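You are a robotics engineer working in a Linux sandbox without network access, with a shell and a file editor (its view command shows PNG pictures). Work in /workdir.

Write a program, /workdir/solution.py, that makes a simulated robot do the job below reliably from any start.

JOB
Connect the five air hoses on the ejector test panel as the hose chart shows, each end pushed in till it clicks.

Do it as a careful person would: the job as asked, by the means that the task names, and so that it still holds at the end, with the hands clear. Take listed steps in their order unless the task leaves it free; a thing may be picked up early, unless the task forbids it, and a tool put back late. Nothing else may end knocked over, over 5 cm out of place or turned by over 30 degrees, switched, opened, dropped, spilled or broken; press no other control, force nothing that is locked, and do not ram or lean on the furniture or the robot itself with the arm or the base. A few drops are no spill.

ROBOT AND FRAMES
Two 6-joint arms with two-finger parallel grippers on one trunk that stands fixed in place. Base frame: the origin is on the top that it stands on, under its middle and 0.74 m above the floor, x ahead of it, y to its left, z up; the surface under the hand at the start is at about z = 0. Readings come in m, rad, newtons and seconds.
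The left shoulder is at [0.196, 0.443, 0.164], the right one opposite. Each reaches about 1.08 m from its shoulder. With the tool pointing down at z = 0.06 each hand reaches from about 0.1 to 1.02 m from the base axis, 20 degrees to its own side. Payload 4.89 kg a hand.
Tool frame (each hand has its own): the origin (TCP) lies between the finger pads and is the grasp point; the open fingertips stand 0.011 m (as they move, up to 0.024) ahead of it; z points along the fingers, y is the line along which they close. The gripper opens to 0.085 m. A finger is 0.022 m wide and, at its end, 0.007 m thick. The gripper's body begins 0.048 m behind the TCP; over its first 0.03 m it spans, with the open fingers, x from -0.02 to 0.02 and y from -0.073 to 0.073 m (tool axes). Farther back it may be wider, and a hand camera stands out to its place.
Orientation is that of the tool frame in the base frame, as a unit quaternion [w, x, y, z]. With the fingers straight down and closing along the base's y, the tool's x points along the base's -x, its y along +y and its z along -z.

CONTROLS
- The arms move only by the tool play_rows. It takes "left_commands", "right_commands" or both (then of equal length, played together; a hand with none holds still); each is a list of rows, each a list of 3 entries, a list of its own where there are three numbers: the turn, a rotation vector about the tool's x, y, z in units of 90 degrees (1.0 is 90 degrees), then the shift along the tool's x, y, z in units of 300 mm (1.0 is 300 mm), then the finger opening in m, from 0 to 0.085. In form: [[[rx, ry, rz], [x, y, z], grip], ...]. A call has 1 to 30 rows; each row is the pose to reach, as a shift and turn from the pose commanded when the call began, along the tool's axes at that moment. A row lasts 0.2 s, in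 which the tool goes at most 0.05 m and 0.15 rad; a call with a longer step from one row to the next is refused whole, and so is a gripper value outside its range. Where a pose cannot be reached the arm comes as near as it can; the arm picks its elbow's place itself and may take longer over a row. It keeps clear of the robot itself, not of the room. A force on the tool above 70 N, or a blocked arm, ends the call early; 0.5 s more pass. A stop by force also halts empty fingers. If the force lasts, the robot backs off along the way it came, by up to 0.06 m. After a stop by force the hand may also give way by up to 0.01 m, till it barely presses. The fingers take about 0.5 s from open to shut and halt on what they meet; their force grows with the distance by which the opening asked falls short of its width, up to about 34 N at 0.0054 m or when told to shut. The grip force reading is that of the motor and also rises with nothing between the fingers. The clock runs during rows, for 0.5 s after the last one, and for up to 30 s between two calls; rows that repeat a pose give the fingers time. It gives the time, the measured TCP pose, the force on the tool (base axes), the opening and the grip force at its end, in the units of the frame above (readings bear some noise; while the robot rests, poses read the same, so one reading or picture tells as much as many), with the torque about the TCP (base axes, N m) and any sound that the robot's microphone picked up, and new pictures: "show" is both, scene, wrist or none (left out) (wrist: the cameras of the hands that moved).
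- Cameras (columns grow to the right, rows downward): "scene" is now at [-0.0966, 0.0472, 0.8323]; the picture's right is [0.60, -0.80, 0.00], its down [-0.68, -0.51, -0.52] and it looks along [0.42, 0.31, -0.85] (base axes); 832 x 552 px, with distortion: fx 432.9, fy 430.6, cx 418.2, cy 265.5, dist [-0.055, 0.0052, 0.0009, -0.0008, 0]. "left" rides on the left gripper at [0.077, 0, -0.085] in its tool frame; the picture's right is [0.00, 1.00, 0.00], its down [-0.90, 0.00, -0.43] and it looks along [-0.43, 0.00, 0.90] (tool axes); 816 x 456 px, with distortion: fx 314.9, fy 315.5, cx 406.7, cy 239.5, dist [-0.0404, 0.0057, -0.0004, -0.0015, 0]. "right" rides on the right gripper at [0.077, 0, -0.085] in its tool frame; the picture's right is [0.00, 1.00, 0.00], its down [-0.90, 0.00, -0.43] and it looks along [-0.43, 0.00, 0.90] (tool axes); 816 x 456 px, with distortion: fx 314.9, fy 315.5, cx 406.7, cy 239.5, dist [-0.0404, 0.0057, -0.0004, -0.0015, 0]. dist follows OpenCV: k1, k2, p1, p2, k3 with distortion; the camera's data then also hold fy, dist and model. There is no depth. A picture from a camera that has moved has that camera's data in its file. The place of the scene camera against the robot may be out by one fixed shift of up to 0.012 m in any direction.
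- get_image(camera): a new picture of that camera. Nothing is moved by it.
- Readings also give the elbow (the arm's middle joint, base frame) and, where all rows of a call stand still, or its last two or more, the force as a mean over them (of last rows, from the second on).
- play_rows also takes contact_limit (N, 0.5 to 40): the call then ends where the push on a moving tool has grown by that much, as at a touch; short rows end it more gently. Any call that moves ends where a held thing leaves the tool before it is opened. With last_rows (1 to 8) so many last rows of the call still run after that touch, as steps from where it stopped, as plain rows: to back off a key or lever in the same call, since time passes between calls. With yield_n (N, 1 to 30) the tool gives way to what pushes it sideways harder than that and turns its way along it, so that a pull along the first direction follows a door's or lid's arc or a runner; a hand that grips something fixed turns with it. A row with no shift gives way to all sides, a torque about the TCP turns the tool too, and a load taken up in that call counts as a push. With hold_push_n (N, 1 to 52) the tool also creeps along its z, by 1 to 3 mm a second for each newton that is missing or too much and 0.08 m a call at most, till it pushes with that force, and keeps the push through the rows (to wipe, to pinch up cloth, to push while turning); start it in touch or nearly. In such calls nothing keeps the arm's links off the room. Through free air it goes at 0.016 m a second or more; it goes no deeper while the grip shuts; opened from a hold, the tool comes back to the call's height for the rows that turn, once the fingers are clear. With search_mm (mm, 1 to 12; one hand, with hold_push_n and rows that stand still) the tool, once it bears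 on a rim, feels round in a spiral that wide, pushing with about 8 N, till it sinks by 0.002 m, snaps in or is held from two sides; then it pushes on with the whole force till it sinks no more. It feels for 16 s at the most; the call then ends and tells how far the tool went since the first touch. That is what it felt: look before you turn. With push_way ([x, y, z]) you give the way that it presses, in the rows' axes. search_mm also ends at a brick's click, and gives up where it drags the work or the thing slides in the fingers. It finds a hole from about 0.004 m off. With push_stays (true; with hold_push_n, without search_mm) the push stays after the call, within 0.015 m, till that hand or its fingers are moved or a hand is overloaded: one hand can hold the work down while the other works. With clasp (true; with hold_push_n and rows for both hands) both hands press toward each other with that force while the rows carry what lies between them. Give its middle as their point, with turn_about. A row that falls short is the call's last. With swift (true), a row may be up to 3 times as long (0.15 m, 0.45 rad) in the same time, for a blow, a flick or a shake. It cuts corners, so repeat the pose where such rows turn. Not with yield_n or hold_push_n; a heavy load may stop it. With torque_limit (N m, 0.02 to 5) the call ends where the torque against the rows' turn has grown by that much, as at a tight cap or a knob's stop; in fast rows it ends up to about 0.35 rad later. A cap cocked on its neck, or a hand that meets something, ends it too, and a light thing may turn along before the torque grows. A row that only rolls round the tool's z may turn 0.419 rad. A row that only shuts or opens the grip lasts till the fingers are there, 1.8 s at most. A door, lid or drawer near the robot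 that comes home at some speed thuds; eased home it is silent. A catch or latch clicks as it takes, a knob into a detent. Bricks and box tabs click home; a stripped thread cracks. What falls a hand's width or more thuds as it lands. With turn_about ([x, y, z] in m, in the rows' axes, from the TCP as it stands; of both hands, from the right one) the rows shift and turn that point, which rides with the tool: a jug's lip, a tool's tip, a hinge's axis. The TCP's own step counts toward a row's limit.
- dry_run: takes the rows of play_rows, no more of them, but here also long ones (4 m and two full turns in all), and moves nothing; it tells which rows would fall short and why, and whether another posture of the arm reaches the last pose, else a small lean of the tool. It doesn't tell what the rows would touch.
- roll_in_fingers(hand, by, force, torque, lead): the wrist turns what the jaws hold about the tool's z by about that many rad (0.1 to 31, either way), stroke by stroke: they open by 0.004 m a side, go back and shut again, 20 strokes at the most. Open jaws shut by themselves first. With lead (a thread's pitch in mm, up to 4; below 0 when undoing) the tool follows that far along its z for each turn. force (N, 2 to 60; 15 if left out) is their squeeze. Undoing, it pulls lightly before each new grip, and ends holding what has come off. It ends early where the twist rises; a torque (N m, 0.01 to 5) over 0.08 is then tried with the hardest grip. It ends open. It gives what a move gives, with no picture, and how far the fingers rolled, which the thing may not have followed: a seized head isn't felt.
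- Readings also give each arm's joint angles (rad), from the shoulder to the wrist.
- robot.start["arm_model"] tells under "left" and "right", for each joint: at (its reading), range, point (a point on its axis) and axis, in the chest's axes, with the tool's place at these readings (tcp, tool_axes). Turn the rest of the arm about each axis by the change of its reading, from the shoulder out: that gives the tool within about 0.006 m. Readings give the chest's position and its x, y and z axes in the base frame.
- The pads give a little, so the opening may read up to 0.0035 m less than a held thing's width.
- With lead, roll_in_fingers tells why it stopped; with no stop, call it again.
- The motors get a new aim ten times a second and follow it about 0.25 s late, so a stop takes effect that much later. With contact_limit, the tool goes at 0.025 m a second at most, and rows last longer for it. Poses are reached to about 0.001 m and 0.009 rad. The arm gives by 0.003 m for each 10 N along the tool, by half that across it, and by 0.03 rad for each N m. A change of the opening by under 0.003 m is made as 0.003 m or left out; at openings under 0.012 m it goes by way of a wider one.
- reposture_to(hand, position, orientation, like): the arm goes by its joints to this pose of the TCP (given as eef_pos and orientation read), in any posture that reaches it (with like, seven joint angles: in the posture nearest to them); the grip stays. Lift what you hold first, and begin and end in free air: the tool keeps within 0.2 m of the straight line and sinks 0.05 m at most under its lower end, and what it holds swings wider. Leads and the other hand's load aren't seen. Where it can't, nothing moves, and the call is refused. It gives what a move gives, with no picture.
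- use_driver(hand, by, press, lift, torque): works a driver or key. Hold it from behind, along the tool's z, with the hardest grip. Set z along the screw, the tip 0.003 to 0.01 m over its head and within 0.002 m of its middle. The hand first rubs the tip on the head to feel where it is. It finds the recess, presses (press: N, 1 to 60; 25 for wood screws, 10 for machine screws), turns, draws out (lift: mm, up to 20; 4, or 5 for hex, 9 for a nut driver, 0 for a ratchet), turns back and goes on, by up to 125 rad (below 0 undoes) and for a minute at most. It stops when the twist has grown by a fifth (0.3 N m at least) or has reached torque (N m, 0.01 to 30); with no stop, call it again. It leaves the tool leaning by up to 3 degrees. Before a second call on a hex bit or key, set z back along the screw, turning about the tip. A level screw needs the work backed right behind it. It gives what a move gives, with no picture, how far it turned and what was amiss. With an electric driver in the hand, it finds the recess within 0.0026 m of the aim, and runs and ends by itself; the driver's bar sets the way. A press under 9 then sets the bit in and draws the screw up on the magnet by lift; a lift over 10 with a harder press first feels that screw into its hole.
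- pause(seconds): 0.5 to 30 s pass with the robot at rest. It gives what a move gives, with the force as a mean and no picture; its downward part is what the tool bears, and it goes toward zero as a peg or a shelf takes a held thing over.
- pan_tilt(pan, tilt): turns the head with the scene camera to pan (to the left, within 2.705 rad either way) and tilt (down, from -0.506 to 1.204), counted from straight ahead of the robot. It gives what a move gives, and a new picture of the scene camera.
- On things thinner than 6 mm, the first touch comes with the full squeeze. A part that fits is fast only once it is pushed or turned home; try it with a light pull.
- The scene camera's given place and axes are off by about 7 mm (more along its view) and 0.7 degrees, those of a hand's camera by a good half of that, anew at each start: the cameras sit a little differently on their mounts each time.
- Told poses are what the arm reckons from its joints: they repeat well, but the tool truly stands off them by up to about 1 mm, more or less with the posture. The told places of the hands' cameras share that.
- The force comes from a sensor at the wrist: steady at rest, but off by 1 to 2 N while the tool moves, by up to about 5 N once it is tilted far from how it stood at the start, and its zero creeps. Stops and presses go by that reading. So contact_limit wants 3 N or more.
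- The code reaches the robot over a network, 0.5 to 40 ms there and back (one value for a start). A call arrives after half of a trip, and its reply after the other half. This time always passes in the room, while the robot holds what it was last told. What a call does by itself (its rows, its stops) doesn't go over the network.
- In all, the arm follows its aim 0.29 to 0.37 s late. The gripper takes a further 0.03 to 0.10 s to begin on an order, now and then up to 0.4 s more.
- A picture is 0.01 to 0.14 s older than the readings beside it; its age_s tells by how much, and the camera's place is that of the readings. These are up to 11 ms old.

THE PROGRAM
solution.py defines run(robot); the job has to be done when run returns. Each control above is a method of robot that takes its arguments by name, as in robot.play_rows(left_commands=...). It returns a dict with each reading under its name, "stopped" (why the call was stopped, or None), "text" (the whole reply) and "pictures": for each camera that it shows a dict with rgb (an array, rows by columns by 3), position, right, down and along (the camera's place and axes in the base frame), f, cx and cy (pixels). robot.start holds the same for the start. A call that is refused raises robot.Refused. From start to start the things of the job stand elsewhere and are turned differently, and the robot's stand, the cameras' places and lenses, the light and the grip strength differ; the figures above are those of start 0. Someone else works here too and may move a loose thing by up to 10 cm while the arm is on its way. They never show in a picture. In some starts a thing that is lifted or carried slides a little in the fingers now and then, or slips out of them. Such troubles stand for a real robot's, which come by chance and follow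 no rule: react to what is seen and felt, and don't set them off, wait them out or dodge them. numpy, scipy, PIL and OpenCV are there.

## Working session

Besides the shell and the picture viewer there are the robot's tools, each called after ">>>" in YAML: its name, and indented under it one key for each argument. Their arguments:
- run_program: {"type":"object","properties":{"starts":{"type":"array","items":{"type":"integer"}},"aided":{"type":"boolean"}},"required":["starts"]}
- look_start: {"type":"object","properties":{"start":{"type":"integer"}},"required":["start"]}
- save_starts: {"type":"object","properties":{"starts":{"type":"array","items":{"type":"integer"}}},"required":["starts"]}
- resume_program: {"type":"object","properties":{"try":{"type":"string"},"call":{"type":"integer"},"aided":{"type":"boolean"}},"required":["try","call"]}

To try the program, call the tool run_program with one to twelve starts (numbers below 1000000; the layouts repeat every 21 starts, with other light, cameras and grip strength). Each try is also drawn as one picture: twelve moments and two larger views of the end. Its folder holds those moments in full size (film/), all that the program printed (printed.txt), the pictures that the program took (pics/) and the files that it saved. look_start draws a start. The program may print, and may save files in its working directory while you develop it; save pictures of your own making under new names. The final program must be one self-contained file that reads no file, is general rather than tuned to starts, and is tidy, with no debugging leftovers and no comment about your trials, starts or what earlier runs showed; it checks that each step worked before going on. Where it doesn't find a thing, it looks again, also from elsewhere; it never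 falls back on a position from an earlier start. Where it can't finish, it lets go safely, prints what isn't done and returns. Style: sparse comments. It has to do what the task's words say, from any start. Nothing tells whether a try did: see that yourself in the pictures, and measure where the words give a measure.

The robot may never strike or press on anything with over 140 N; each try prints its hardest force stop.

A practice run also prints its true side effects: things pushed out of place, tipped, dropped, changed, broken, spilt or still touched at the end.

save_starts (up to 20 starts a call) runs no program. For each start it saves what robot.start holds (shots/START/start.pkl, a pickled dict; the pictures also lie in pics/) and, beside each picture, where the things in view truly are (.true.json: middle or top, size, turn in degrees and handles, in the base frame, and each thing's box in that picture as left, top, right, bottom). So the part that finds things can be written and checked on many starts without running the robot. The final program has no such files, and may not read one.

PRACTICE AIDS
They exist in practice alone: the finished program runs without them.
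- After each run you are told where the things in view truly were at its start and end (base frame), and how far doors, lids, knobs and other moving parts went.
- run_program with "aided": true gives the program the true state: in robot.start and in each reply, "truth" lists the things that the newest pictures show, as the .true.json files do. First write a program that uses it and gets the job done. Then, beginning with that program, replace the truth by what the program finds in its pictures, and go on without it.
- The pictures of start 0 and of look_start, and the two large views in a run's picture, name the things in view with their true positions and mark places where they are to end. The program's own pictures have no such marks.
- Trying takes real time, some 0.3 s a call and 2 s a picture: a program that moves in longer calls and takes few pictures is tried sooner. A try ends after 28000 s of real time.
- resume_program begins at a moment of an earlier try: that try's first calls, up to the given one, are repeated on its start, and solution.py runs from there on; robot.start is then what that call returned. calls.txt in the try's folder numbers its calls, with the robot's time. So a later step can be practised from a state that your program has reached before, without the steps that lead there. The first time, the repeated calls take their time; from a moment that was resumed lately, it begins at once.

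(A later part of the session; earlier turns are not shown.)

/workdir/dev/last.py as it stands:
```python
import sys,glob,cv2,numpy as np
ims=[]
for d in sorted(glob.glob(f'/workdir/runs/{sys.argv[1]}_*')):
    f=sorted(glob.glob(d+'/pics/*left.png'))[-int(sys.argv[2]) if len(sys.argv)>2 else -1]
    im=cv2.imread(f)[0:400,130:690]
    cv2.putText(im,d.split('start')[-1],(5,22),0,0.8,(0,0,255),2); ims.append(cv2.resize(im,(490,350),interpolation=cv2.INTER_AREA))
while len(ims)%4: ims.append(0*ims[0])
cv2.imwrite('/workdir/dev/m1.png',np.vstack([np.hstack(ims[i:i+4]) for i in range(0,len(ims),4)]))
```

>>> run_program:
  starts: [809669,172544,33729,614375,531063,84087,598974,432179,658692,356094,810508,970466]

```text
start 809669: the program ran to its end; ended at 1043 s after 553 calls; force stops 0; side effects: none; picture: runs/069_start809669/film.png
truly, at the start (base frame, m): black hose middle [0.378, 0.789, 0.004]; black hose end middle [0.247, 0.815, 0.007], turned -100.0 degrees; black hose end middle [0.511, 0.768, 0.007], turned -100.0 degrees; blue hose middle [0.293, 0.678, 0.004]; blue hose end middle [0.159, 0.67, 0.006], turned -85.0 degrees; blue hose end middle [0.427, 0.693, 0.006], turned -85.0 degrees; yellow hose middle [0.291, 0.744, 0.004]; yellow hose end middle [0.157, 0.745, 0.007], turned -89.0 degrees; yellow hose end middle [0.425, 0.748, 0.007], turned -89.0 degrees; blue hose middle [0.298, 0.136, 0.004]; blue hose end middle [0.164, 0.144, 0.006], turned -92.0 degrees; blue hose end middle [0.432, 0.134, 0.006], turned -92.0 degrees; yellow hose middle [0.359, 0.227, 0.004]; yellow hose end middle [0.226, 0.207, 0.007], turned -80.0 degrees; yellow hose end middle [0.49, 0.253, 0.007], turned -80.0 degrees; yellow cloth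 middle [0.344, -0.137, 0.021], its own corners [[0.382, -0.096, 0.055], [0.292, -0.062, 0.03], [0.294, -0.196, 0.005], [0.382, -0.23, 0.014]], 29% lying open
truly, at the end (base frame, m): black hose middle [0.385, 0.495, 0.143]; black hose end middle [0.393, 0.538, 0.073], turned -152.0 degrees; black hose end middle [0.369, 0.453, 0.069], turned -31.0 degrees; blue hose middle [0.329, 0.371, 0.137]; blue hose end middle [0.32, 0.429, 0.07], turned 161.0 degrees; blue hose end middle [0.345, 0.318, 0.063], turned -159.0 degrees; yellow hose middle [0.269, 0.534, 0.137]; yellow hose end middle [0.275, 0.587, 0.064], turned -107.0 degrees; yellow hose end middle [0.271, 0.476, 0.07], turned -171.0 degrees; blue hose middle [0.333, 0.532, 0.136]; blue hose end middle [0.344, 0.587, 0.063], turned -3.0 degrees; blue hose end middle [0.321, 0.476, 0.07], turned -139.0 degrees; yellow hose middle [0.276, 0.371, 0.137]; yellow hose end middle [0.274, 0.318, 0.063], turned -31.0 degrees; yellow hose end middle [0.27, 0.429, 0.069], turned -97.0 degrees; yellow cloth middle [0.344, -0.137, 0.021], its own corners [[0.382, -0.096, 0.055], [0.292, -0.062, 0.03], [0.294, -0.196, 0.005], [0.382, -0.23, 0.014]], 29% lying open
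the yellow end clicked in 1B
the yellow end clicked in LEFT BACK
the yellow end clicked in RIGHT BACK
the yellow end clicked in 2B
the blue end clicked in 2A
the blue end clicked in RIGHT OUT
the blue end clicked in LEFT OUT
the blue end clicked in 1A
the black end clicked in P
the black end clicked in AIR
all five hoses are connected

start 172544: the program ran to its end; ended at 1024 s after 556 calls; force stops 0; side effects: none; picture: runs/069_start172544/film.png
truly, at the start (base frame, m): black hose middle [0.398, 0.744, 0.004]; black hose end middle [0.264, 0.751, 0.007], turned -91.0 degrees; black hose end middle [0.532, 0.744, 0.007], turned -91.0 degrees; blue hose middle [0.447, 0.648, 0.004]; blue hose end middle [0.318, 0.611, 0.006], turned -72.0 degrees; blue hose end middle [0.574, 0.691, 0.006], turned -72.0 degrees; yellow hose middle [0.245, 0.607, 0.004]; yellow hose end middle [0.124, 0.549, 0.007], turned -63.0 degrees; yellow hose end middle [0.364, 0.67, 0.007], turned -63.0 degrees; blue hose middle [0.455, 0.104, 0.004]; blue hose end middle [0.322, 0.092, 0.006], turned -83.0 degrees; blue hose end middle [0.588, 0.123, 0.006], turned -83.0 degrees; yellow hose middle [0.304, 0.184, 0.004]; yellow hose end middle [0.174, 0.22, 0.007], turned -104.0 degrees; yellow hose end middle [0.434, 0.154, 0.007], turned -104.0 degrees; yellow cloth middle [0.344, -0.187, 0.021], its own corners [[0.382, -0.146, 0.055], [0.292, -0.112, 0.03], [0.294, -0.246, 0.005], [0.382, -0.28, 0.014]], 29% lying open
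truly, at the end (base frame, m): black hose middle [0.379, 0.443, 0.144]; black hose end middle [0.393, 0.488, 0.074], turned -168.0 degrees; black hose end middle [0.37, 0.402, 0.069], turned -177.0 degrees; blue hose middle [0.329, 0.322, 0.137]; blue hose end middle [0.32, 0.379, 0.07], turned 150.0 degrees; blue hose end middle [0.345, 0.268, 0.063], turned -114.0 degrees; yellow hose middle [0.275, 0.484, 0.137]; yellow hose end middle [0.27, 0.426, 0.069], turned -2.0 degrees; yellow hose end middle [0.275, 0.537, 0.063], turned 46.0 degrees; blue hose middle [0.319, 0.482, 0.134]; blue hose end middle [0.343, 0.538, 0.064], turned -9.0 degrees; blue hose end middle [0.32, 0.427, 0.07], turned -160.0 degrees; yellow hose middle [0.28, 0.326, 0.136]; yellow hose end middle [0.269, 0.379, 0.07], turned -20.0 degrees; yellow hose end middle [0.275, 0.268, 0.063], turned 83.0 degrees; yellow cloth middle [0.344, -0.187, 0.021], its own corners [[0.382, -0.146, 0.055], [0.292, -0.112, 0.03], [0.294, -0.246, 0.005], [0.382, -0.28, 0.014]], 29% lying open
the yellow end clicked in 1B
the yellow end clicked in LEFT BACK
the yellow end clicked in 2B
the yellow end clicked in RIGHT BACK
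the blue end clicked in 2A
the blue end clicked in RIGHT OUT
the blue end clicked in LEFT OUT
the blue end clicked in 1A
the black end clicked in AIR
the black end clicked in P
all five hoses are connected

start 33729: the program ran to its end; ended at 1131 s after 574 calls; force stops 0; side effects: none; picture: runs/069_start33729/film.png
truly, at the start (base frame, m): black hose middle [0.262, 0.686, 0.005]; black hose end middle [0.13, 0.66, 0.006], turned -79.0 degrees; black hose end middle [0.393, 0.714, 0.007], turned -81.0 degrees; blue hose middle [0.361, 0.635, 0.004]; blue hose end middle [0.227, 0.633, 0.006], turned -88.0 degrees; blue hose end middle [0.495, 0.643, 0.006], turned -88.0 degrees; yellow hose middle [0.362, 0.707, 0.004]; yellow hose end middle [0.229, 0.728, 0.006], turned -100.0 degrees; yellow hose end middle [0.495, 0.7, 0.006], turned -92.0 degrees; blue hose middle [0.285, 0.148, 0.004]; blue hose end middle [0.155, 0.18, 0.006], turned -104.0 degrees; blue hose end middle [0.418, 0.129, 0.006], turned -98.0 degrees; yellow hose middle [0.338, 0.161, 0.007]; yellow hose end middle [0.204, 0.151, 0.007], turned 90.0 degrees; yellow hose end middle [0.472, 0.166, 0.007], turned 93.0 degrees; yellow cloth middle [0.344, -0.187, 0.021], its own corners [[0.382, -0.146, 0.055], [0.292, -0.112, 0.03], [0.294, -0.246, 0.005], [0.382, -0.28, 0.014]], 29% lying open
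truly, at the end (base frame, m): black hose middle [0.387, 0.443, 0.144]; black hose end middle [0.393, 0.488, 0.073], turned -64.0 degrees; black hose end middle [0.37, 0.402, 0.07], turned 107.0 degrees; blue hose middle [0.33, 0.32, 0.137]; blue hose end middle [0.32, 0.378, 0.069], turned 142.0 degrees; blue hose end middle [0.345, 0.268, 0.063], turned -134.0 degrees; yellow hose middle [0.269, 0.322, 0.136]; yellow hose end middle [0.274, 0.268, 0.063], turned 45.0 degrees; yellow hose end middle [0.27, 0.379, 0.069], turned -77.0 degrees; blue hose middle [0.335, 0.482, 0.136]; blue hose end middle [0.344, 0.537, 0.063], turned 1.0 degrees; blue hose end middle [0.321, 0.426, 0.069], turned -152.0 degrees; yellow hose middle [0.274, 0.485, 0.136]; yellow hose end middle [0.275, 0.538, 0.063], turned -84.0 degrees; yellow hose end middle [0.27, 0.426, 0.069], turned 139.0 degrees; yellow cloth middle [0.344, -0.187, 0.021], its own corners [[0.382, -0.146, 0.055], [0.292, -0.112, 0.03], [0.294, -0.246, 0.005], [0.382, -0.28, 0.014]], 29% lying open
the yellow end clicked in 2B
the yellow end clicked in RIGHT BACK
the fingers met something on their way to the yellow end
the yellow end clicked in 1B
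the yellow end clicked in LEFT BACK
the blue end clicked in 2A
the blue end clicked in RIGHT OUT
the blue end clicked in LEFT OUT
the blue end clicked in 1A
the black end clicked in AIR
the black end clicked in P
all five hoses are connected

start 614375: the program ran to its end; ended at 1256 s after 658 calls; force stops 0; side effects: none; picture: runs/069_start614375/film.png
truly, at the start (base frame, m): black hose middle [0.4, 0.782, 0.004]; black hose end middle [0.267, 0.799, 0.007], turned -96.0 degrees; black hose end middle [0.534, 0.771, 0.007], turned -96.0 degrees; blue hose middle [0.26, 0.657, 0.007]; blue hose end middle [0.131, 0.692, 0.006], turned -104.0 degrees; blue hose end middle [0.39, 0.621, 0.012], turned -107.0 degrees; yellow hose middle [0.361, 0.713, 0.004]; yellow hose end middle [0.23, 0.744, 0.006], turned -100.0 degrees; yellow hose end middle [0.491, 0.68, 0.006], turned -107.0 degrees; blue hose middle [0.361, 0.138, 0.004]; blue hose end middle [0.229, 0.162, 0.006], turned -99.0 degrees; blue hose end middle [0.494, 0.12, 0.006], turned -99.0 degrees; yellow hose middle [0.306, 0.231, 0.004]; yellow hose end middle [0.173, 0.213, 0.007], turned -81.0 degrees; yellow hose end middle [0.438, 0.254, 0.007], turned -81.0 degrees; yellow cloth middle [0.294, -0.137, 0.021], its own corners [[0.333, -0.096, 0.055], [0.243, -0.061, 0.03], [0.244, -0.195, 0.005], [0.332, -0.23, 0.014]], 29% lying open
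truly, at the end (base frame, m): black hose middle [0.336, 0.493, 0.143]; black hose end middle [0.32, 0.452, 0.069], turned -6.0 degrees; black hose end middle [0.343, 0.538, 0.073], turned -1.0 degrees; blue hose middle [0.292, 0.529, 0.136]; blue hose end middle [0.296, 0.587, 0.064], turned -57.0 degrees; blue hose end middle [0.27, 0.477, 0.07], turned -42.0 degrees; yellow hose middle [0.226, 0.548, 0.127]; yellow hose end middle [0.22, 0.477, 0.07], turned 1.0 degrees; yellow hose end middle [0.225, 0.589, 0.064], turned 102.0 degrees; blue hose middle [0.281, 0.376, 0.136]; blue hose end middle [0.294, 0.317, 0.063], turned -37.0 degrees; blue hose end middle [0.271, 0.428, 0.069], turned -139.0 degrees; yellow hose middle [0.223, 0.373, 0.138]; yellow hose end middle [0.224, 0.318, 0.064], turned -29.0 degrees; yellow hose end middle [0.22, 0.428, 0.07], turned -95.0 degrees; yellow cloth middle [0.294, -0.137, 0.021], its own corners [[0.333, -0.096, 0.055], [0.243, -0.061, 0.03], [0.244, -0.195, 0.005], [0.332, -0.23, 0.014]], 29% lying open
the yellow end clicked in LEFT BACK
the free end of the hose in LEFT BACK cannot be brought to 1B
the yellow end clicked in LEFT BACK
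the yellow end clicked in 1B
the blue end clicked in 1A
the blue end clicked in LEFT OUT
the black end clicked in AIR
the black end clicked in P
the yellow end clicked in RIGHT BACK
the yellow end clicked in 2B
the blue end clicked in RIGHT OUT
the free end of the hose in RIGHT OUT cannot be brought to 2A
the blue end clicked in RIGHT OUT
the blue end clicked in 2A
all five hoses are connected

start 531063: the program ran to its end; ended at 1220 s after 654 calls; force stops 0; side effects: none; picture: runs/069_start531063/film.png
truly, at the start (base frame, m): black hose middle [0.22, 0.78, 0.004]; black hose end middle [0.087, 0.769, 0.006], turned -86.0 degrees; black hose end middle [0.352, 0.805, 0.007], turned -79.0 degrees; blue hose middle [0.226, 0.697, 0.004]; blue hose end middle [0.092, 0.709, 0.006], turned -94.0 degrees; blue hose end middle [0.36, 0.691, 0.006], turned -94.0 degrees; yellow hose middle [0.313, 0.77, 0.007]; yellow hose end middle [0.198, 0.839, 0.007], turned -116.0 degrees; yellow hose end middle [0.426, 0.696, 0.007], turned -125.0 degrees; blue hose middle [0.205, 0.162, 0.004]; blue hose end middle [0.079, 0.208, 0.006], turned -109.0 degrees; blue hose end middle [0.334, 0.122, 0.006], turned -109.0 degrees; yellow hose middle [0.268, 0.204, 0.004]; yellow hose end middle [0.134, 0.205, 0.007], turned -89.0 degrees; yellow hose end middle [0.403, 0.208, 0.007], turned -89.0 degrees; yellow cloth middle [0.294, -0.137, 0.021], its own corners [[0.333, -0.096, 0.055], [0.243, -0.061, 0.03], [0.244, -0.195, 0.005], [0.333, -0.23, 0.014]], 29% lying open
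truly, at the end (base frame, m): black hose middle [0.33, 0.492, 0.144]; black hose end middle [0.343, 0.538, 0.074], turned 159.0 degrees; black hose end middle [0.32, 0.452, 0.069], turned -166.0 degrees; blue hose middle [0.285, 0.534, 0.137]; blue hose end middle [0.27, 0.476, 0.07], turned -1.0 degrees; blue hose end middle [0.295, 0.588, 0.063], turned 25.0 degrees; yellow hose middle [0.227, 0.532, 0.136]; yellow hose end middle [0.221, 0.477, 0.069], turned 110.0 degrees; yellow hose end middle [0.224, 0.588, 0.063], turned 5.0 degrees; blue hose middle [0.283, 0.375, 0.137]; blue hose end middle [0.294, 0.317, 0.063], turned -57.0 degrees; blue hose end middle [0.271, 0.428, 0.069], turned -122.0 degrees; yellow hose middle [0.221, 0.376, 0.138]; yellow hose end middle [0.221, 0.428, 0.07], turned 73.0 degrees; yellow hose end middle [0.224, 0.318, 0.064], turned 124.0 degrees; yellow cloth middle [0.294, -0.137, 0.021], its own corners [[0.333, -0.096, 0.055], [0.243, -0.061, 0.03], [0.244, -0.195, 0.005], [0.333, -0.23, 0.014]], 29% lying open
the yellow end clicked in LEFT BACK
the yellow end clicked in 1B
the blue end clicked in 1A
the blue end clicked in LEFT OUT
the black end clicked in AIR
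the black end clicked in P
the yellow end clicked in RIGHT BACK
the free end of the hose in RIGHT BACK cannot be brought to 2B
the yellow end clicked in RIGHT BACK
the yellow end clicked in 2B
the blue end clicked in RIGHT OUT
the free end of the hose in RIGHT OUT cannot be brought to 2A
the blue end clicked in RIGHT OUT
the blue end clicked in 2A
all five hoses are connected

start 84087: the program ran to its end; ended at 1029 s after 558 calls; force stops 0; side effects: none; picture: runs/069_start84087/film.png
truly, at the start (base frame, m): black hose middle [0.262, 0.686, 0.005]; black hose end middle [0.393, 0.714, 0.007], turned -81.0 degrees; blue hose middle [0.361, 0.635, 0.004]; blue hose end middle [0.227, 0.633, 0.006], turned -88.0 degrees; blue hose end middle [0.495, 0.643, 0.006], turned -88.0 degrees; yellow hose middle [0.362, 0.707, 0.004]; yellow hose end middle [0.229, 0.728, 0.006], turned -100.0 degrees; yellow hose end middle [0.495, 0.7, 0.006], turned -92.0 degrees; blue hose middle [0.285, 0.148, 0.004]; blue hose end middle [0.155, 0.18, 0.006], turned -104.0 degrees; blue hose end middle [0.418, 0.129, 0.006], turned -98.0 degrees; yellow hose middle [0.338, 0.161, 0.007]; yellow hose end middle [0.204, 0.151, 0.007], turned 90.0 degrees; yellow hose end middle [0.472, 0.166, 0.007], turned 93.0 degrees; hose chart middle [0.642, 0.402, 0.133], turned -90.0 degrees; yellow cloth middle [0.344, -0.187, 0.021], its own corners [[0.382, -0.146, 0.055], [0.292, -0.112, 0.03], [0.294, -0.246, 0.005], [0.382, -0.28, 0.014]], 29% lying open
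truly, at the end (base frame, m): black hose middle [0.383, 0.445, 0.143]; black hose end middle [0.393, 0.487, 0.073], turned -51.0 degrees; black hose end middle [0.369, 0.403, 0.069], turned -160.0 degrees; blue hose middle [0.329, 0.321, 0.137]; blue hose end middle [0.32, 0.378, 0.069], turned 141.0 degrees; blue hose end middle [0.345, 0.268, 0.063], turned -126.0 degrees; yellow hose middle [0.276, 0.483, 0.137]; yellow hose end middle [0.27, 0.426, 0.07], turned -11.0 degrees; yellow hose end middle [0.275, 0.537, 0.064], turned 22.0 degrees; blue hose middle [0.328, 0.479, 0.136]; blue hose end middle [0.344, 0.537, 0.063], turned 8.0 degrees; blue hose end middle [0.321, 0.426, 0.069], turned -132.0 degrees; yellow hose middle [0.281, 0.324, 0.136]; yellow hose end middle [0.275, 0.268, 0.063], turned 26.0 degrees; yellow hose end middle [0.269, 0.379, 0.07], turned 33.0 degrees; yellow cloth middle [0.344, -0.187, 0.021], its own corners [[0.382, -0.146, 0.055], [0.292, -0.112, 0.03], [0.294, -0.246, 0.005], [0.382, -0.28, 0.014]], 29% lying open
the yellow end clicked in 1B
the yellow end clicked in LEFT BACK
the yellow end clicked in 2B
the yellow end clicked in RIGHT BACK
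the blue end clicked in 2A
the blue end clicked in RIGHT OUT
the blue end clicked in LEFT OUT
the blue end clicked in 1A
the black end clicked in P
the black end clicked in AIR
all five hoses are connected

start 598974: the program ran to its end; ended at 1097 s after 567 calls; force stops 0; side effects: none; picture: runs/069_start598974/film.png
truly, at the start (base frame, m): black hose middle [0.292, 0.742, 0.004]; black hose end middle [0.157, 0.744, 0.007], turned -90.0 degrees; black hose end middle [0.426, 0.745, 0.007], turned -90.0 degrees; blue hose middle [0.233, 0.633, 0.005]; blue hose end middle [0.1, 0.621, 0.007], turned -81.0 degrees; blue hose end middle [0.368, 0.639, 0.007], turned -89.0 degrees; yellow hose middle [0.33, 0.658, 0.004]; yellow hose end middle [0.196, 0.657, 0.006], turned -89.0 degrees; yellow hose end middle [0.464, 0.666, 0.006], turned -87.0 degrees; blue hose middle [0.401, 0.124, 0.004]; blue hose end middle [0.268, 0.105, 0.006], turned -81.0 degrees; blue hose end middle [0.533, 0.149, 0.006], turned -81.0 degrees; yellow hose middle [0.306, 0.18, 0.004]; yellow hose end middle [0.175, 0.21, 0.007], turned -102.0 degrees; yellow hose end middle [0.438, 0.155, 0.007], turned -102.0 degrees; yellow cloth middle [0.344, -0.187, 0.021], its own corners [[0.382, -0.146, 0.055], [0.292, -0.112, 0.03], [0.294, -0.246, 0.005], [0.382, -0.28, 0.014]], 29% lying open
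truly, at the end (base frame, m): black hose middle [0.385, 0.442, 0.143]; black hose end middle [0.37, 0.402, 0.069], turned 23.0 degrees; black hose end middle [0.393, 0.488, 0.073], turned -3.0 degrees; blue hose middle [0.332, 0.322, 0.136]; blue hose end middle [0.32, 0.379, 0.069], turned -143.0 degrees; blue hose end middle [0.345, 0.268, 0.063], turned 144.0 degrees; yellow hose middle [0.276, 0.321, 0.136]; yellow hose end middle [0.275, 0.267, 0.064], turned 30.0 degrees; yellow hose end middle [0.27, 0.379, 0.069], turned -27.0 degrees; blue hose middle [0.335, 0.483, 0.136]; blue hose end middle [0.344, 0.537, 0.063], turned -2.0 degrees; blue hose end middle [0.321, 0.426, 0.069], turned -165.0 degrees; yellow hose middle [0.273, 0.482, 0.137]; yellow hose end middle [0.27, 0.426, 0.07], turned 63.0 degrees; yellow hose end middle [0.275, 0.537, 0.064], turned -28.0 degrees; yellow cloth middle [0.344, -0.187, 0.021], its own corners [[0.382, -0.146, 0.055], [0.292, -0.112, 0.03], [0.294, -0.246, 0.005], [0.382, -0.28, 0.014]], 29% lying open
the yellow end clicked in 2B
the yellow end clicked in RIGHT BACK
the yellow end clicked in 1B
the yellow end clicked in LEFT BACK
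the blue end clicked in 2A
the blue end clicked in RIGHT OUT
the blue end clicked in LEFT OUT
the blue end clicked in 1A
the black end clicked in AIR
the black end clicked in P
all five hoses are connected

start 432179: the program ran to its end; ended at 1413 s after 732 calls; force stops 0; side effects: none; picture: runs/069_start432179/film.png
truly, at the start (base frame, m): black hose middle [0.4, 0.782, 0.004]; black hose end middle [0.267, 0.799, 0.007], turned -96.0 degrees; black hose end middle [0.534, 0.771, 0.007], turned -96.0 degrees; blue hose middle [0.26, 0.657, 0.007]; blue hose end middle [0.39, 0.621, 0.012], turned -107.0 degrees; yellow hose middle [0.361, 0.713, 0.004]; yellow hose end middle [0.23, 0.744, 0.006], turned -100.0 degrees; yellow hose end middle [0.491, 0.68, 0.006], turned -107.0 degrees; blue hose middle [0.361, 0.138, 0.004]; blue hose end middle [0.229, 0.162, 0.006], turned -99.0 degrees; blue hose end middle [0.494, 0.12, 0.006], turned -99.0 degrees; yellow hose middle [0.306, 0.231, 0.004]; yellow hose end middle [0.173, 0.213, 0.007], turned -81.0 degrees; yellow hose end middle [0.438, 0.254, 0.007], turned -81.0 degrees; hose chart middle [0.597, 0.435, 0.133], turned -90.0 degrees; yellow cloth middle [0.294, -0.137, 0.021], its own corners [[0.333, -0.096, 0.055], [0.243, -0.061, 0.03], [0.244, -0.195, 0.005], [0.332, -0.23, 0.014]], 29% lying open
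truly, at the end (base frame, m): black hose middle [0.336, 0.491, 0.143]; black hose end middle [0.32, 0.452, 0.069], turned 45.0 degrees; black hose end middle [0.342, 0.538, 0.073], turned -14.0 degrees; blue hose middle [0.286, 0.532, 0.136]; blue hose end middle [0.269, 0.476, 0.069], turned -17.0 degrees; blue hose end middle [0.295, 0.588, 0.064], turned -51.0 degrees; yellow hose middle [0.228, 0.535, 0.137]; yellow hose end middle [0.22, 0.477, 0.07], turned 10.0 degrees; yellow hose end middle [0.224, 0.587, 0.063], turned 97.0 degrees; blue hose middle [0.283, 0.375, 0.136]; blue hose end middle [0.294, 0.317, 0.063], turned -38.0 degrees; blue hose end middle [0.271, 0.429, 0.069], turned -139.0 degrees; yellow hose middle [0.227, 0.373, 0.137]; yellow hose end middle [0.225, 0.317, 0.063], turned -29.0 degrees; yellow hose end middle [0.221, 0.428, 0.069], turned -104.0 degrees; yellow cloth middle [0.294, -0.137, 0.021], its own corners [[0.333, -0.096, 0.055], [0.243, -0.061, 0.03], [0.244, -0.195, 0.005], [0.332, -0.23, 0.014]], 29% lying open
the yellow end clicked in LEFT BACK
the free end of the hose in LEFT BACK cannot be brought to 1B
the yellow end clicked in LEFT BACK
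the yellow end clicked in 1B
the blue end clicked in LEFT OUT
the free end of the hose in LEFT OUT cannot be brought to 1A
the blue end clicked in 1A
the blue end clicked in LEFT OUT
the black end clicked in AIR
the black end clicked in P
the yellow end clicked in RIGHT BACK
the yellow end clicked in 2B
the blue end clicked in RIGHT OUT
the free end of the hose in RIGHT OUT cannot be brought to 2A
the blue end clicked in RIGHT OUT
the blue end clicked in 2A
all five hoses are connected

start 658692: the program ran to its end; ended at 1065 s after 552 calls; force stops 0; side effects: none; picture: runs/069_start658692/film.png
truly, at the start (base frame, m): black hose middle [0.319, 0.721, 0.004]; black hose end middle [0.185, 0.74, 0.006], turned -97.0 degrees; black hose end middle [0.452, 0.708, 0.006], turned -97.0 degrees; blue hose middle [0.412, 0.641, 0.004]; blue hose end middle [0.277, 0.645, 0.006], turned -90.0 degrees; blue hose end middle [0.546, 0.643, 0.006], turned -90.0 degrees; yellow hose middle [0.478, 0.692, 0.008]; yellow hose end middle [0.344, 0.678, 0.007], turned 95.0 degrees; yellow hose end middle [0.612, 0.703, 0.007], turned 96.0 degrees; blue hose middle [0.295, 0.073, 0.004]; blue hose end middle [0.175, 0.134, 0.006], turned -115.0 degrees; blue hose end middle [0.418, 0.018, 0.006], turned -115.0 degrees; yellow hose middle [0.32, 0.167, 0.004]; yellow hose end middle [0.186, 0.179, 0.007], turned -94.0 degrees; yellow hose end middle [0.454, 0.161, 0.007], turned -94.0 degrees; yellow cloth middle [0.344, -0.187, 0.021], its own corners [[0.382, -0.146, 0.055], [0.292, -0.112, 0.03], [0.294, -0.246, 0.005], [0.382, -0.28, 0.014]], 29% lying open
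truly, at the end (base frame, m): black hose middle [0.385, 0.445, 0.144]; black hose end middle [0.393, 0.488, 0.073], turned -159.0 degrees; black hose end middle [0.369, 0.403, 0.07], turned -18.0 degrees; blue hose middle [0.328, 0.328, 0.134]; blue hose end middle [0.32, 0.38, 0.069], turned 132.0 degrees; blue hose end middle [0.345, 0.268, 0.063], turned -127.0 degrees; yellow hose middle [0.275, 0.323, 0.137]; yellow hose end middle [0.275, 0.268, 0.064], turned -77.0 degrees; yellow hose end middle [0.27, 0.379, 0.07], turned 58.0 degrees; blue hose middle [0.331, 0.484, 0.137]; blue hose end middle [0.32, 0.426, 0.07], turned 60.0 degrees; blue hose end middle [0.345, 0.537, 0.064], turned -66.0 degrees; yellow hose middle [0.273, 0.482, 0.137]; yellow hose end middle [0.27, 0.426, 0.069], turned 68.0 degrees; yellow hose end middle [0.275, 0.538, 0.063], turned -22.0 degrees; yellow cloth middle [0.344, -0.187, 0.021], its own corners [[0.382, -0.146, 0.055], [0.292, -0.112, 0.03], [0.294, -0.246, 0.005], [0.382, -0.28, 0.014]], 29% lying open
the yellow end clicked in 2B
the yellow end clicked in RIGHT BACK
the yellow end clicked in 1B
the yellow end clicked in LEFT BACK
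the blue end clicked in 2A
the blue end clicked in RIGHT OUT
the blue end clicked in 1A
the blue end clicked in LEFT OUT
the black end clicked in P
the black end clicked in AIR
all five hoses are connected

start 356094: the program ran to its end; ended at 1056 s after 545 calls; force stops 0; side effects: none; picture: runs/069_start356094/film.png
truly, at the start (base frame, m): black hose middle [0.453, 0.71, 0.004]; black hose end middle [0.319, 0.721, 0.007], turned -93.0 degrees; black hose end middle [0.587, 0.705, 0.007], turned -93.0 degrees; blue hose middle [0.292, 0.641, 0.008]; blue hose end middle [0.422, 0.607, 0.006], turned -106.0 degrees; yellow hose middle [0.301, 0.621, 0.004]; yellow hose end middle [0.42, 0.682, 0.007], turned -62.0 degrees; blue hose middle [0.29, 0.169, 0.004]; blue hose end middle [0.158, 0.143, 0.006], turned -79.0 degrees; blue hose end middle [0.42, 0.203, 0.006], turned -77.0 degrees; yellow hose middle [0.391, 0.151, 0.006]; yellow hose end middle [0.26, 0.184, 0.007], turned -103.0 degrees; yellow hose end middle [0.522, 0.124, 0.006], turned -102.0 degrees; hose chart middle [0.642, 0.402, 0.133], turned -90.0 degrees; yellow cloth middle [0.344, -0.187, 0.021], its own corners [[0.382, -0.146, 0.055], [0.292, -0.112, 0.03], [0.294, -0.246, 0.005], [0.382, -0.28, 0.014]], 29% lying open
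truly, at the end (base frame, m): black hose middle [0.386, 0.444, 0.143]; black hose end middle [0.394, 0.488, 0.074], turned -160.0 degrees; black hose end middle [0.369, 0.403, 0.069], turned -37.0 degrees; blue hose middle [0.328, 0.322, 0.137]; blue hose end middle [0.32, 0.379, 0.07], turned 154.0 degrees; blue hose end middle [0.345, 0.268, 0.063], turned -144.0 degrees; yellow hose middle [0.269, 0.321, 0.137]; yellow hose end middle [0.275, 0.268, 0.064], turned 61.0 degrees; yellow hose end middle [0.27, 0.379, 0.07], turned -99.0 degrees; blue hose middle [0.325, 0.476, 0.132]; blue hose end middle [0.345, 0.537, 0.063], turned 3.0 degrees; blue hose end middle [0.321, 0.426, 0.07], turned -98.0 degrees; yellow hose middle [0.271, 0.483, 0.137]; yellow hose end middle [0.275, 0.538, 0.064], turned -176.0 degrees; yellow hose end middle [0.271, 0.427, 0.07], turned -119.0 degrees; yellow cloth middle [0.344, -0.187, 0.021], its own corners [[0.382, -0.146, 0.055], [0.292, -0.112, 0.03], [0.294, -0.246, 0.005], [0.382, -0.28, 0.014]], 29% lying open
the yellow end clicked in 2B
the yellow end clicked in RIGHT BACK
the yellow end clicked in 1B
the yellow end clicked in LEFT BACK
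the blue end clicked in 2A
the blue end clicked in RIGHT OUT
the blue end clicked in LEFT OUT
the blue end clicked in 1A
the black end clicked in P
the black end clicked in AIR
all five hoses are connected

start 810508: the program ran to its end; ended at 1127 s after 570 calls; force stops 0; side effects: none; picture: runs/069_start810508/film.png
truly, at the start (base frame, m): black hose middle [0.282, 0.698, 0.004]; black hose end middle [0.147, 0.696, 0.007], turned -88.0 degrees; black hose end middle [0.416, 0.705, 0.007], turned -88.0 degrees; blue hose middle [0.364, 0.61, 0.004]; blue hose end middle [0.232, 0.637, 0.006], turned -100.0 degrees; blue hose end middle [0.496, 0.59, 0.006], turned -100.0 degrees; yellow hose middle [0.425, 0.686, 0.004]; yellow hose end middle [0.298, 0.643, 0.007], turned -70.0 degrees; yellow hose end middle [0.551, 0.734, 0.007], turned -70.0 degrees; blue hose middle [0.444, 0.139, 0.004]; blue hose end middle [0.31, 0.13, 0.007], turned -87.0 degrees; blue hose end middle [0.576, 0.164, 0.007], turned -78.0 degrees; yellow hose middle [0.386, 0.142, 0.007]; yellow hose end middle [0.253, 0.158, 0.006], turned -94.0 degrees; yellow hose end middle [0.519, 0.125, 0.007], turned -100.0 degrees; yellow cloth middle [0.344, -0.187, 0.021], its own corners [[0.382, -0.146, 0.055], [0.292, -0.112, 0.03], [0.294, -0.246, 0.005], [0.382, -0.28, 0.014]], 29% lying open
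truly, at the end (base frame, m): black hose middle [0.379, 0.443, 0.144]; black hose end middle [0.393, 0.488, 0.074], turned -167.0 degrees; black hose end middle [0.37, 0.402, 0.07], turned -177.0 degrees; blue hose middle [0.329, 0.322, 0.137]; blue hose end middle [0.32, 0.379, 0.07], turned 151.0 degrees; blue hose end middle [0.345, 0.268, 0.063], turned -157.0 degrees; yellow hose middle [0.275, 0.322, 0.137]; yellow hose end middle [0.275, 0.267, 0.064], turned 39.0 degrees; yellow hose end middle [0.27, 0.379, 0.07], turned -29.0 degrees; blue hose middle [0.326, 0.483, 0.136]; blue hose end middle [0.32, 0.426, 0.07], turned 67.0 degrees; blue hose end middle [0.344, 0.538, 0.064], turned -63.0 degrees; yellow hose middle [0.274, 0.481, 0.137]; yellow hose end middle [0.27, 0.426, 0.069], turned 59.0 degrees; yellow hose end middle [0.275, 0.537, 0.063], turned -28.0 degrees; yellow cloth middle [0.344, -0.187, 0.021], its own corners [[0.382, -0.146, 0.055], [0.292, -0.112, 0.03], [0.294, -0.246, 0.005], [0.382, -0.28, 0.014]], 29% lying open
the yellow end clicked in 2B
the yellow end clicked in RIGHT BACK
the yellow end clicked in 1B
the yellow end clicked in LEFT BACK
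the blue end clicked in 2A
the blue end clicked in RIGHT OUT
the blue end clicked in 1A
the blue end clicked in LEFT OUT
the black end clicked in AIR
the black end clicked in P
all five hoses are connected

start 970466: the program ran to its end; ended at 1064 s after 556 calls; force stops 0; side effects: none; picture: runs/069_start970466/film.png
truly, at the start (base frame, m): black hose middle [0.378, 0.789, 0.004]; black hose end middle [0.247, 0.815, 0.007], turned -100.0 degrees; black hose end middle [0.511, 0.768, 0.007], turned -100.0 degrees; blue hose middle [0.293, 0.678, 0.004]; blue hose end middle [0.159, 0.67, 0.006], turned -85.0 degrees; blue hose end middle [0.427, 0.693, 0.006], turned -85.0 degrees; yellow hose middle [0.291, 0.744, 0.004]; yellow hose end middle [0.157, 0.745, 0.007], turned -89.0 degrees; yellow hose end middle [0.425, 0.748, 0.007], turned -89.0 degrees; blue hose middle [0.298, 0.136, 0.004]; blue hose end middle [0.164, 0.144, 0.006], turned -92.0 degrees; blue hose end middle [0.432, 0.134, 0.006], turned -92.0 degrees; yellow hose middle [0.359, 0.227, 0.004]; yellow hose end middle [0.226, 0.207, 0.007], turned -80.0 degrees; yellow hose end middle [0.49, 0.253, 0.007], turned -80.0 degrees; yellow cloth middle [0.344, -0.137, 0.021], its own corners [[0.382, -0.096, 0.055], [0.292, -0.062, 0.03], [0.294, -0.196, 0.005], [0.382, -0.23, 0.014]], 29% lying open
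truly, at the end (base frame, m): black hose middle [0.386, 0.493, 0.144]; black hose end middle [0.37, 0.452, 0.069], turned 43.0 degrees; black hose end middle [0.392, 0.538, 0.074], turned 28.0 degrees; blue hose middle [0.329, 0.371, 0.136]; blue hose end middle [0.32, 0.429, 0.069], turned 161.0 degrees; blue hose end middle [0.345, 0.318, 0.063], turned -179.0 degrees; yellow hose middle [0.268, 0.532, 0.136]; yellow hose end middle [0.275, 0.587, 0.063], turned -123.0 degrees; yellow hose end middle [0.271, 0.476, 0.069], turned -160.0 degrees; blue hose middle [0.318, 0.53, 0.134]; blue hose end middle [0.343, 0.588, 0.064], turned -19.0 degrees; blue hose end middle [0.32, 0.476, 0.069], turned -139.0 degrees; yellow hose middle [0.275, 0.372, 0.137]; yellow hose end middle [0.274, 0.317, 0.063], turned -28.0 degrees; yellow hose end middle [0.27, 0.429, 0.069], turned -95.0 degrees; yellow cloth middle [0.344, -0.137, 0.021], its own corners [[0.382, -0.096, 0.055], [0.292, -0.062, 0.03], [0.294, -0.196, 0.005], [0.382, -0.23, 0.014]], 29% lying open
the yellow end clicked in 1B
the yellow end clicked in LEFT BACK
the yellow end clicked in RIGHT BACK
the yellow end clicked in 2B
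the blue end clicked in 2A
the blue end clicked in RIGHT OUT
the blue end clicked in LEFT OUT
the blue end clicked in 1A
the black end clicked in AIR
the black end clicked in P
all five hoses are connected
```

```bash
cd /workdir && python dev/last.py 069 2 && cmp solution.py dev/final_b.py && cmp solution.py runs/069_start970466/solution.py && echo same; grep -l "cannot be brought" runs/06[5679]_*/printed.txt | wc -l; cat runs/06[5679]_*/printed.txt | grep -v "clicked in" | sed -E 's/(yellow|blue|black)/C/; s/in [A-Z0-9 ]+ cannot be brought to .*/... cannot be brought/' | sort | uniq -c; for d in runs/06[5679]_*; do n=$(grep -c "clicked in" $d/printed.txt); [ $n -gt 10 ] && echo "$d $n"; done
```

```text
same
12
     45 all five hoses are connected
      1 held by this end, the C hose would fall out of reach
      1 no C hose was found within reach
      1 the C end did not click in 1B
      1 the C end has moved
      1 the C end is not where it was seen
      3 the fingers met something on their way to the C end
     23 the free end of the hose ... cannot be brought
runs/065_start4205 11
runs/065_start4215 11
runs/065_start4220 12
runs/067_start315015 11
runs/067_start315020 13
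runs/067_start630015 11
runs/067_start630020 12
runs/067_start840015 13
runs/067_start840020 12
runs/069_start432179 13
runs/069_start531063 12
runs/069_start614375 12
```

View /workdir/dev/m1.png

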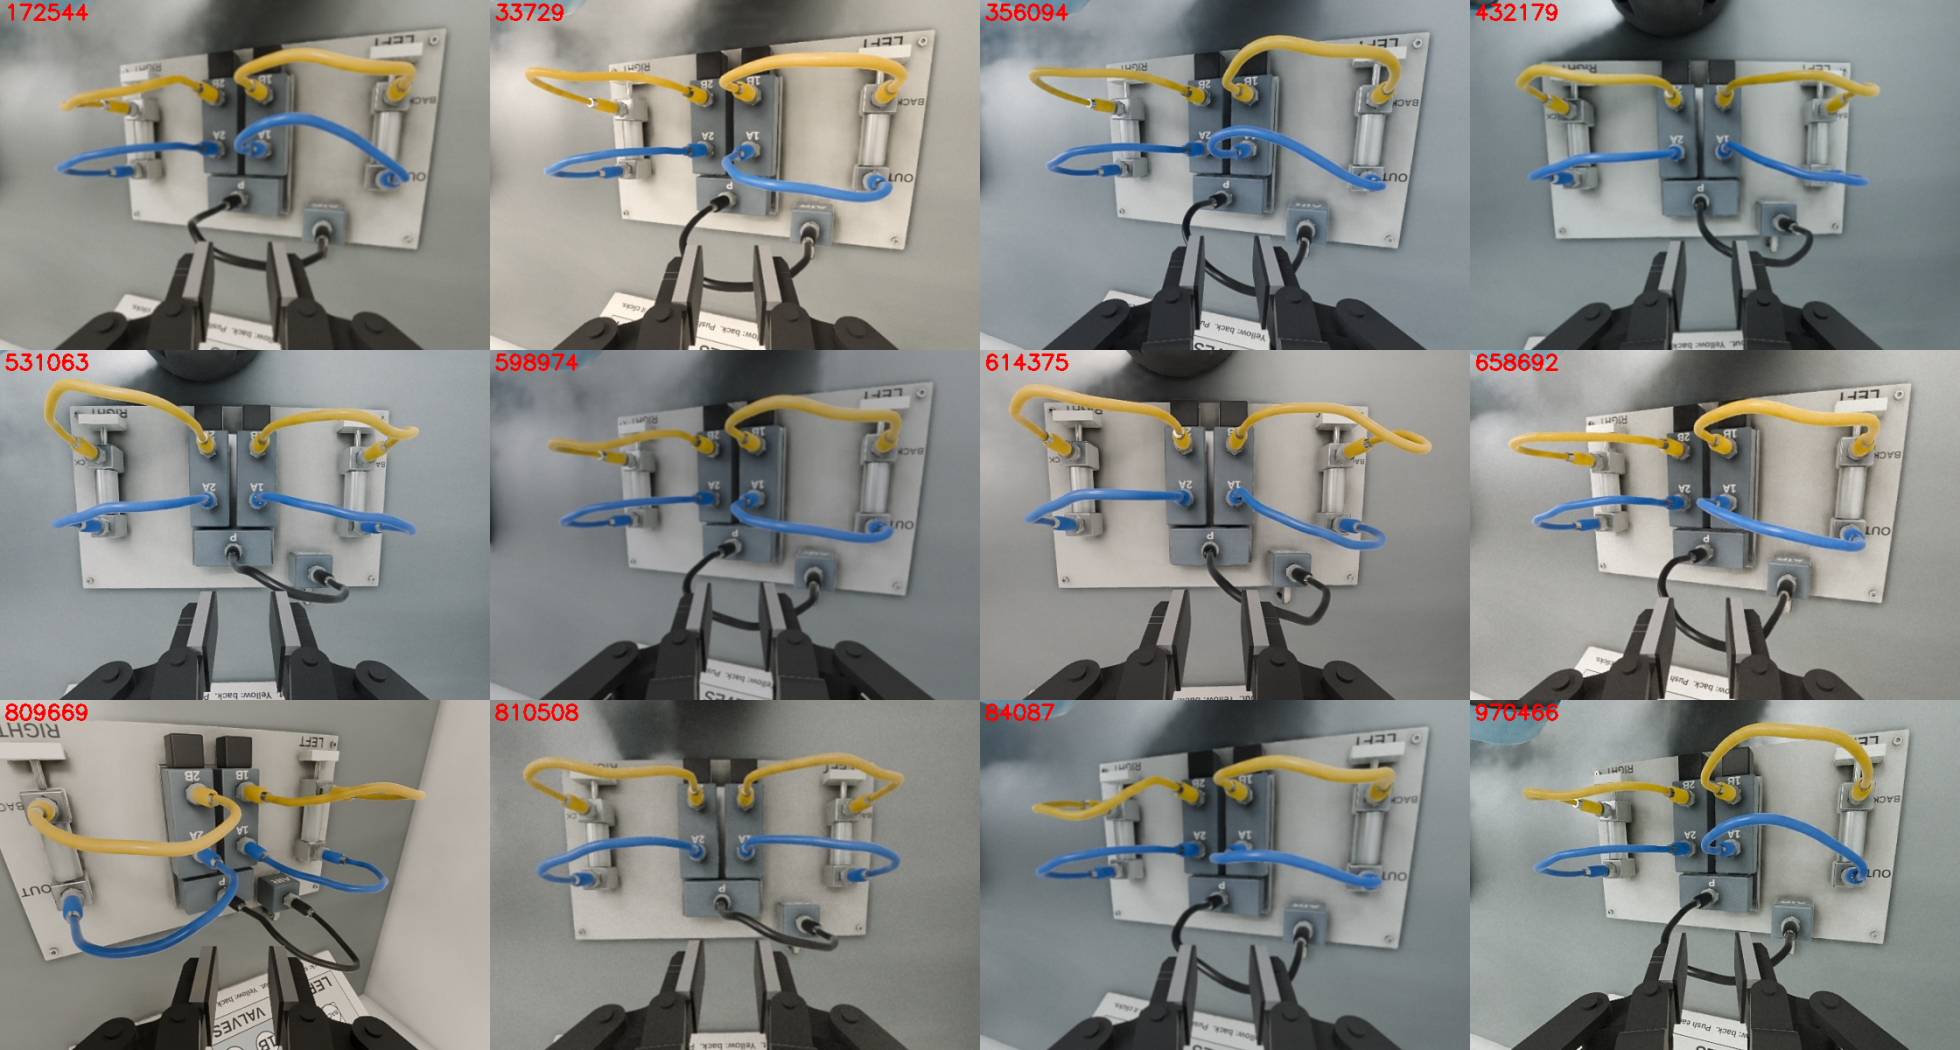

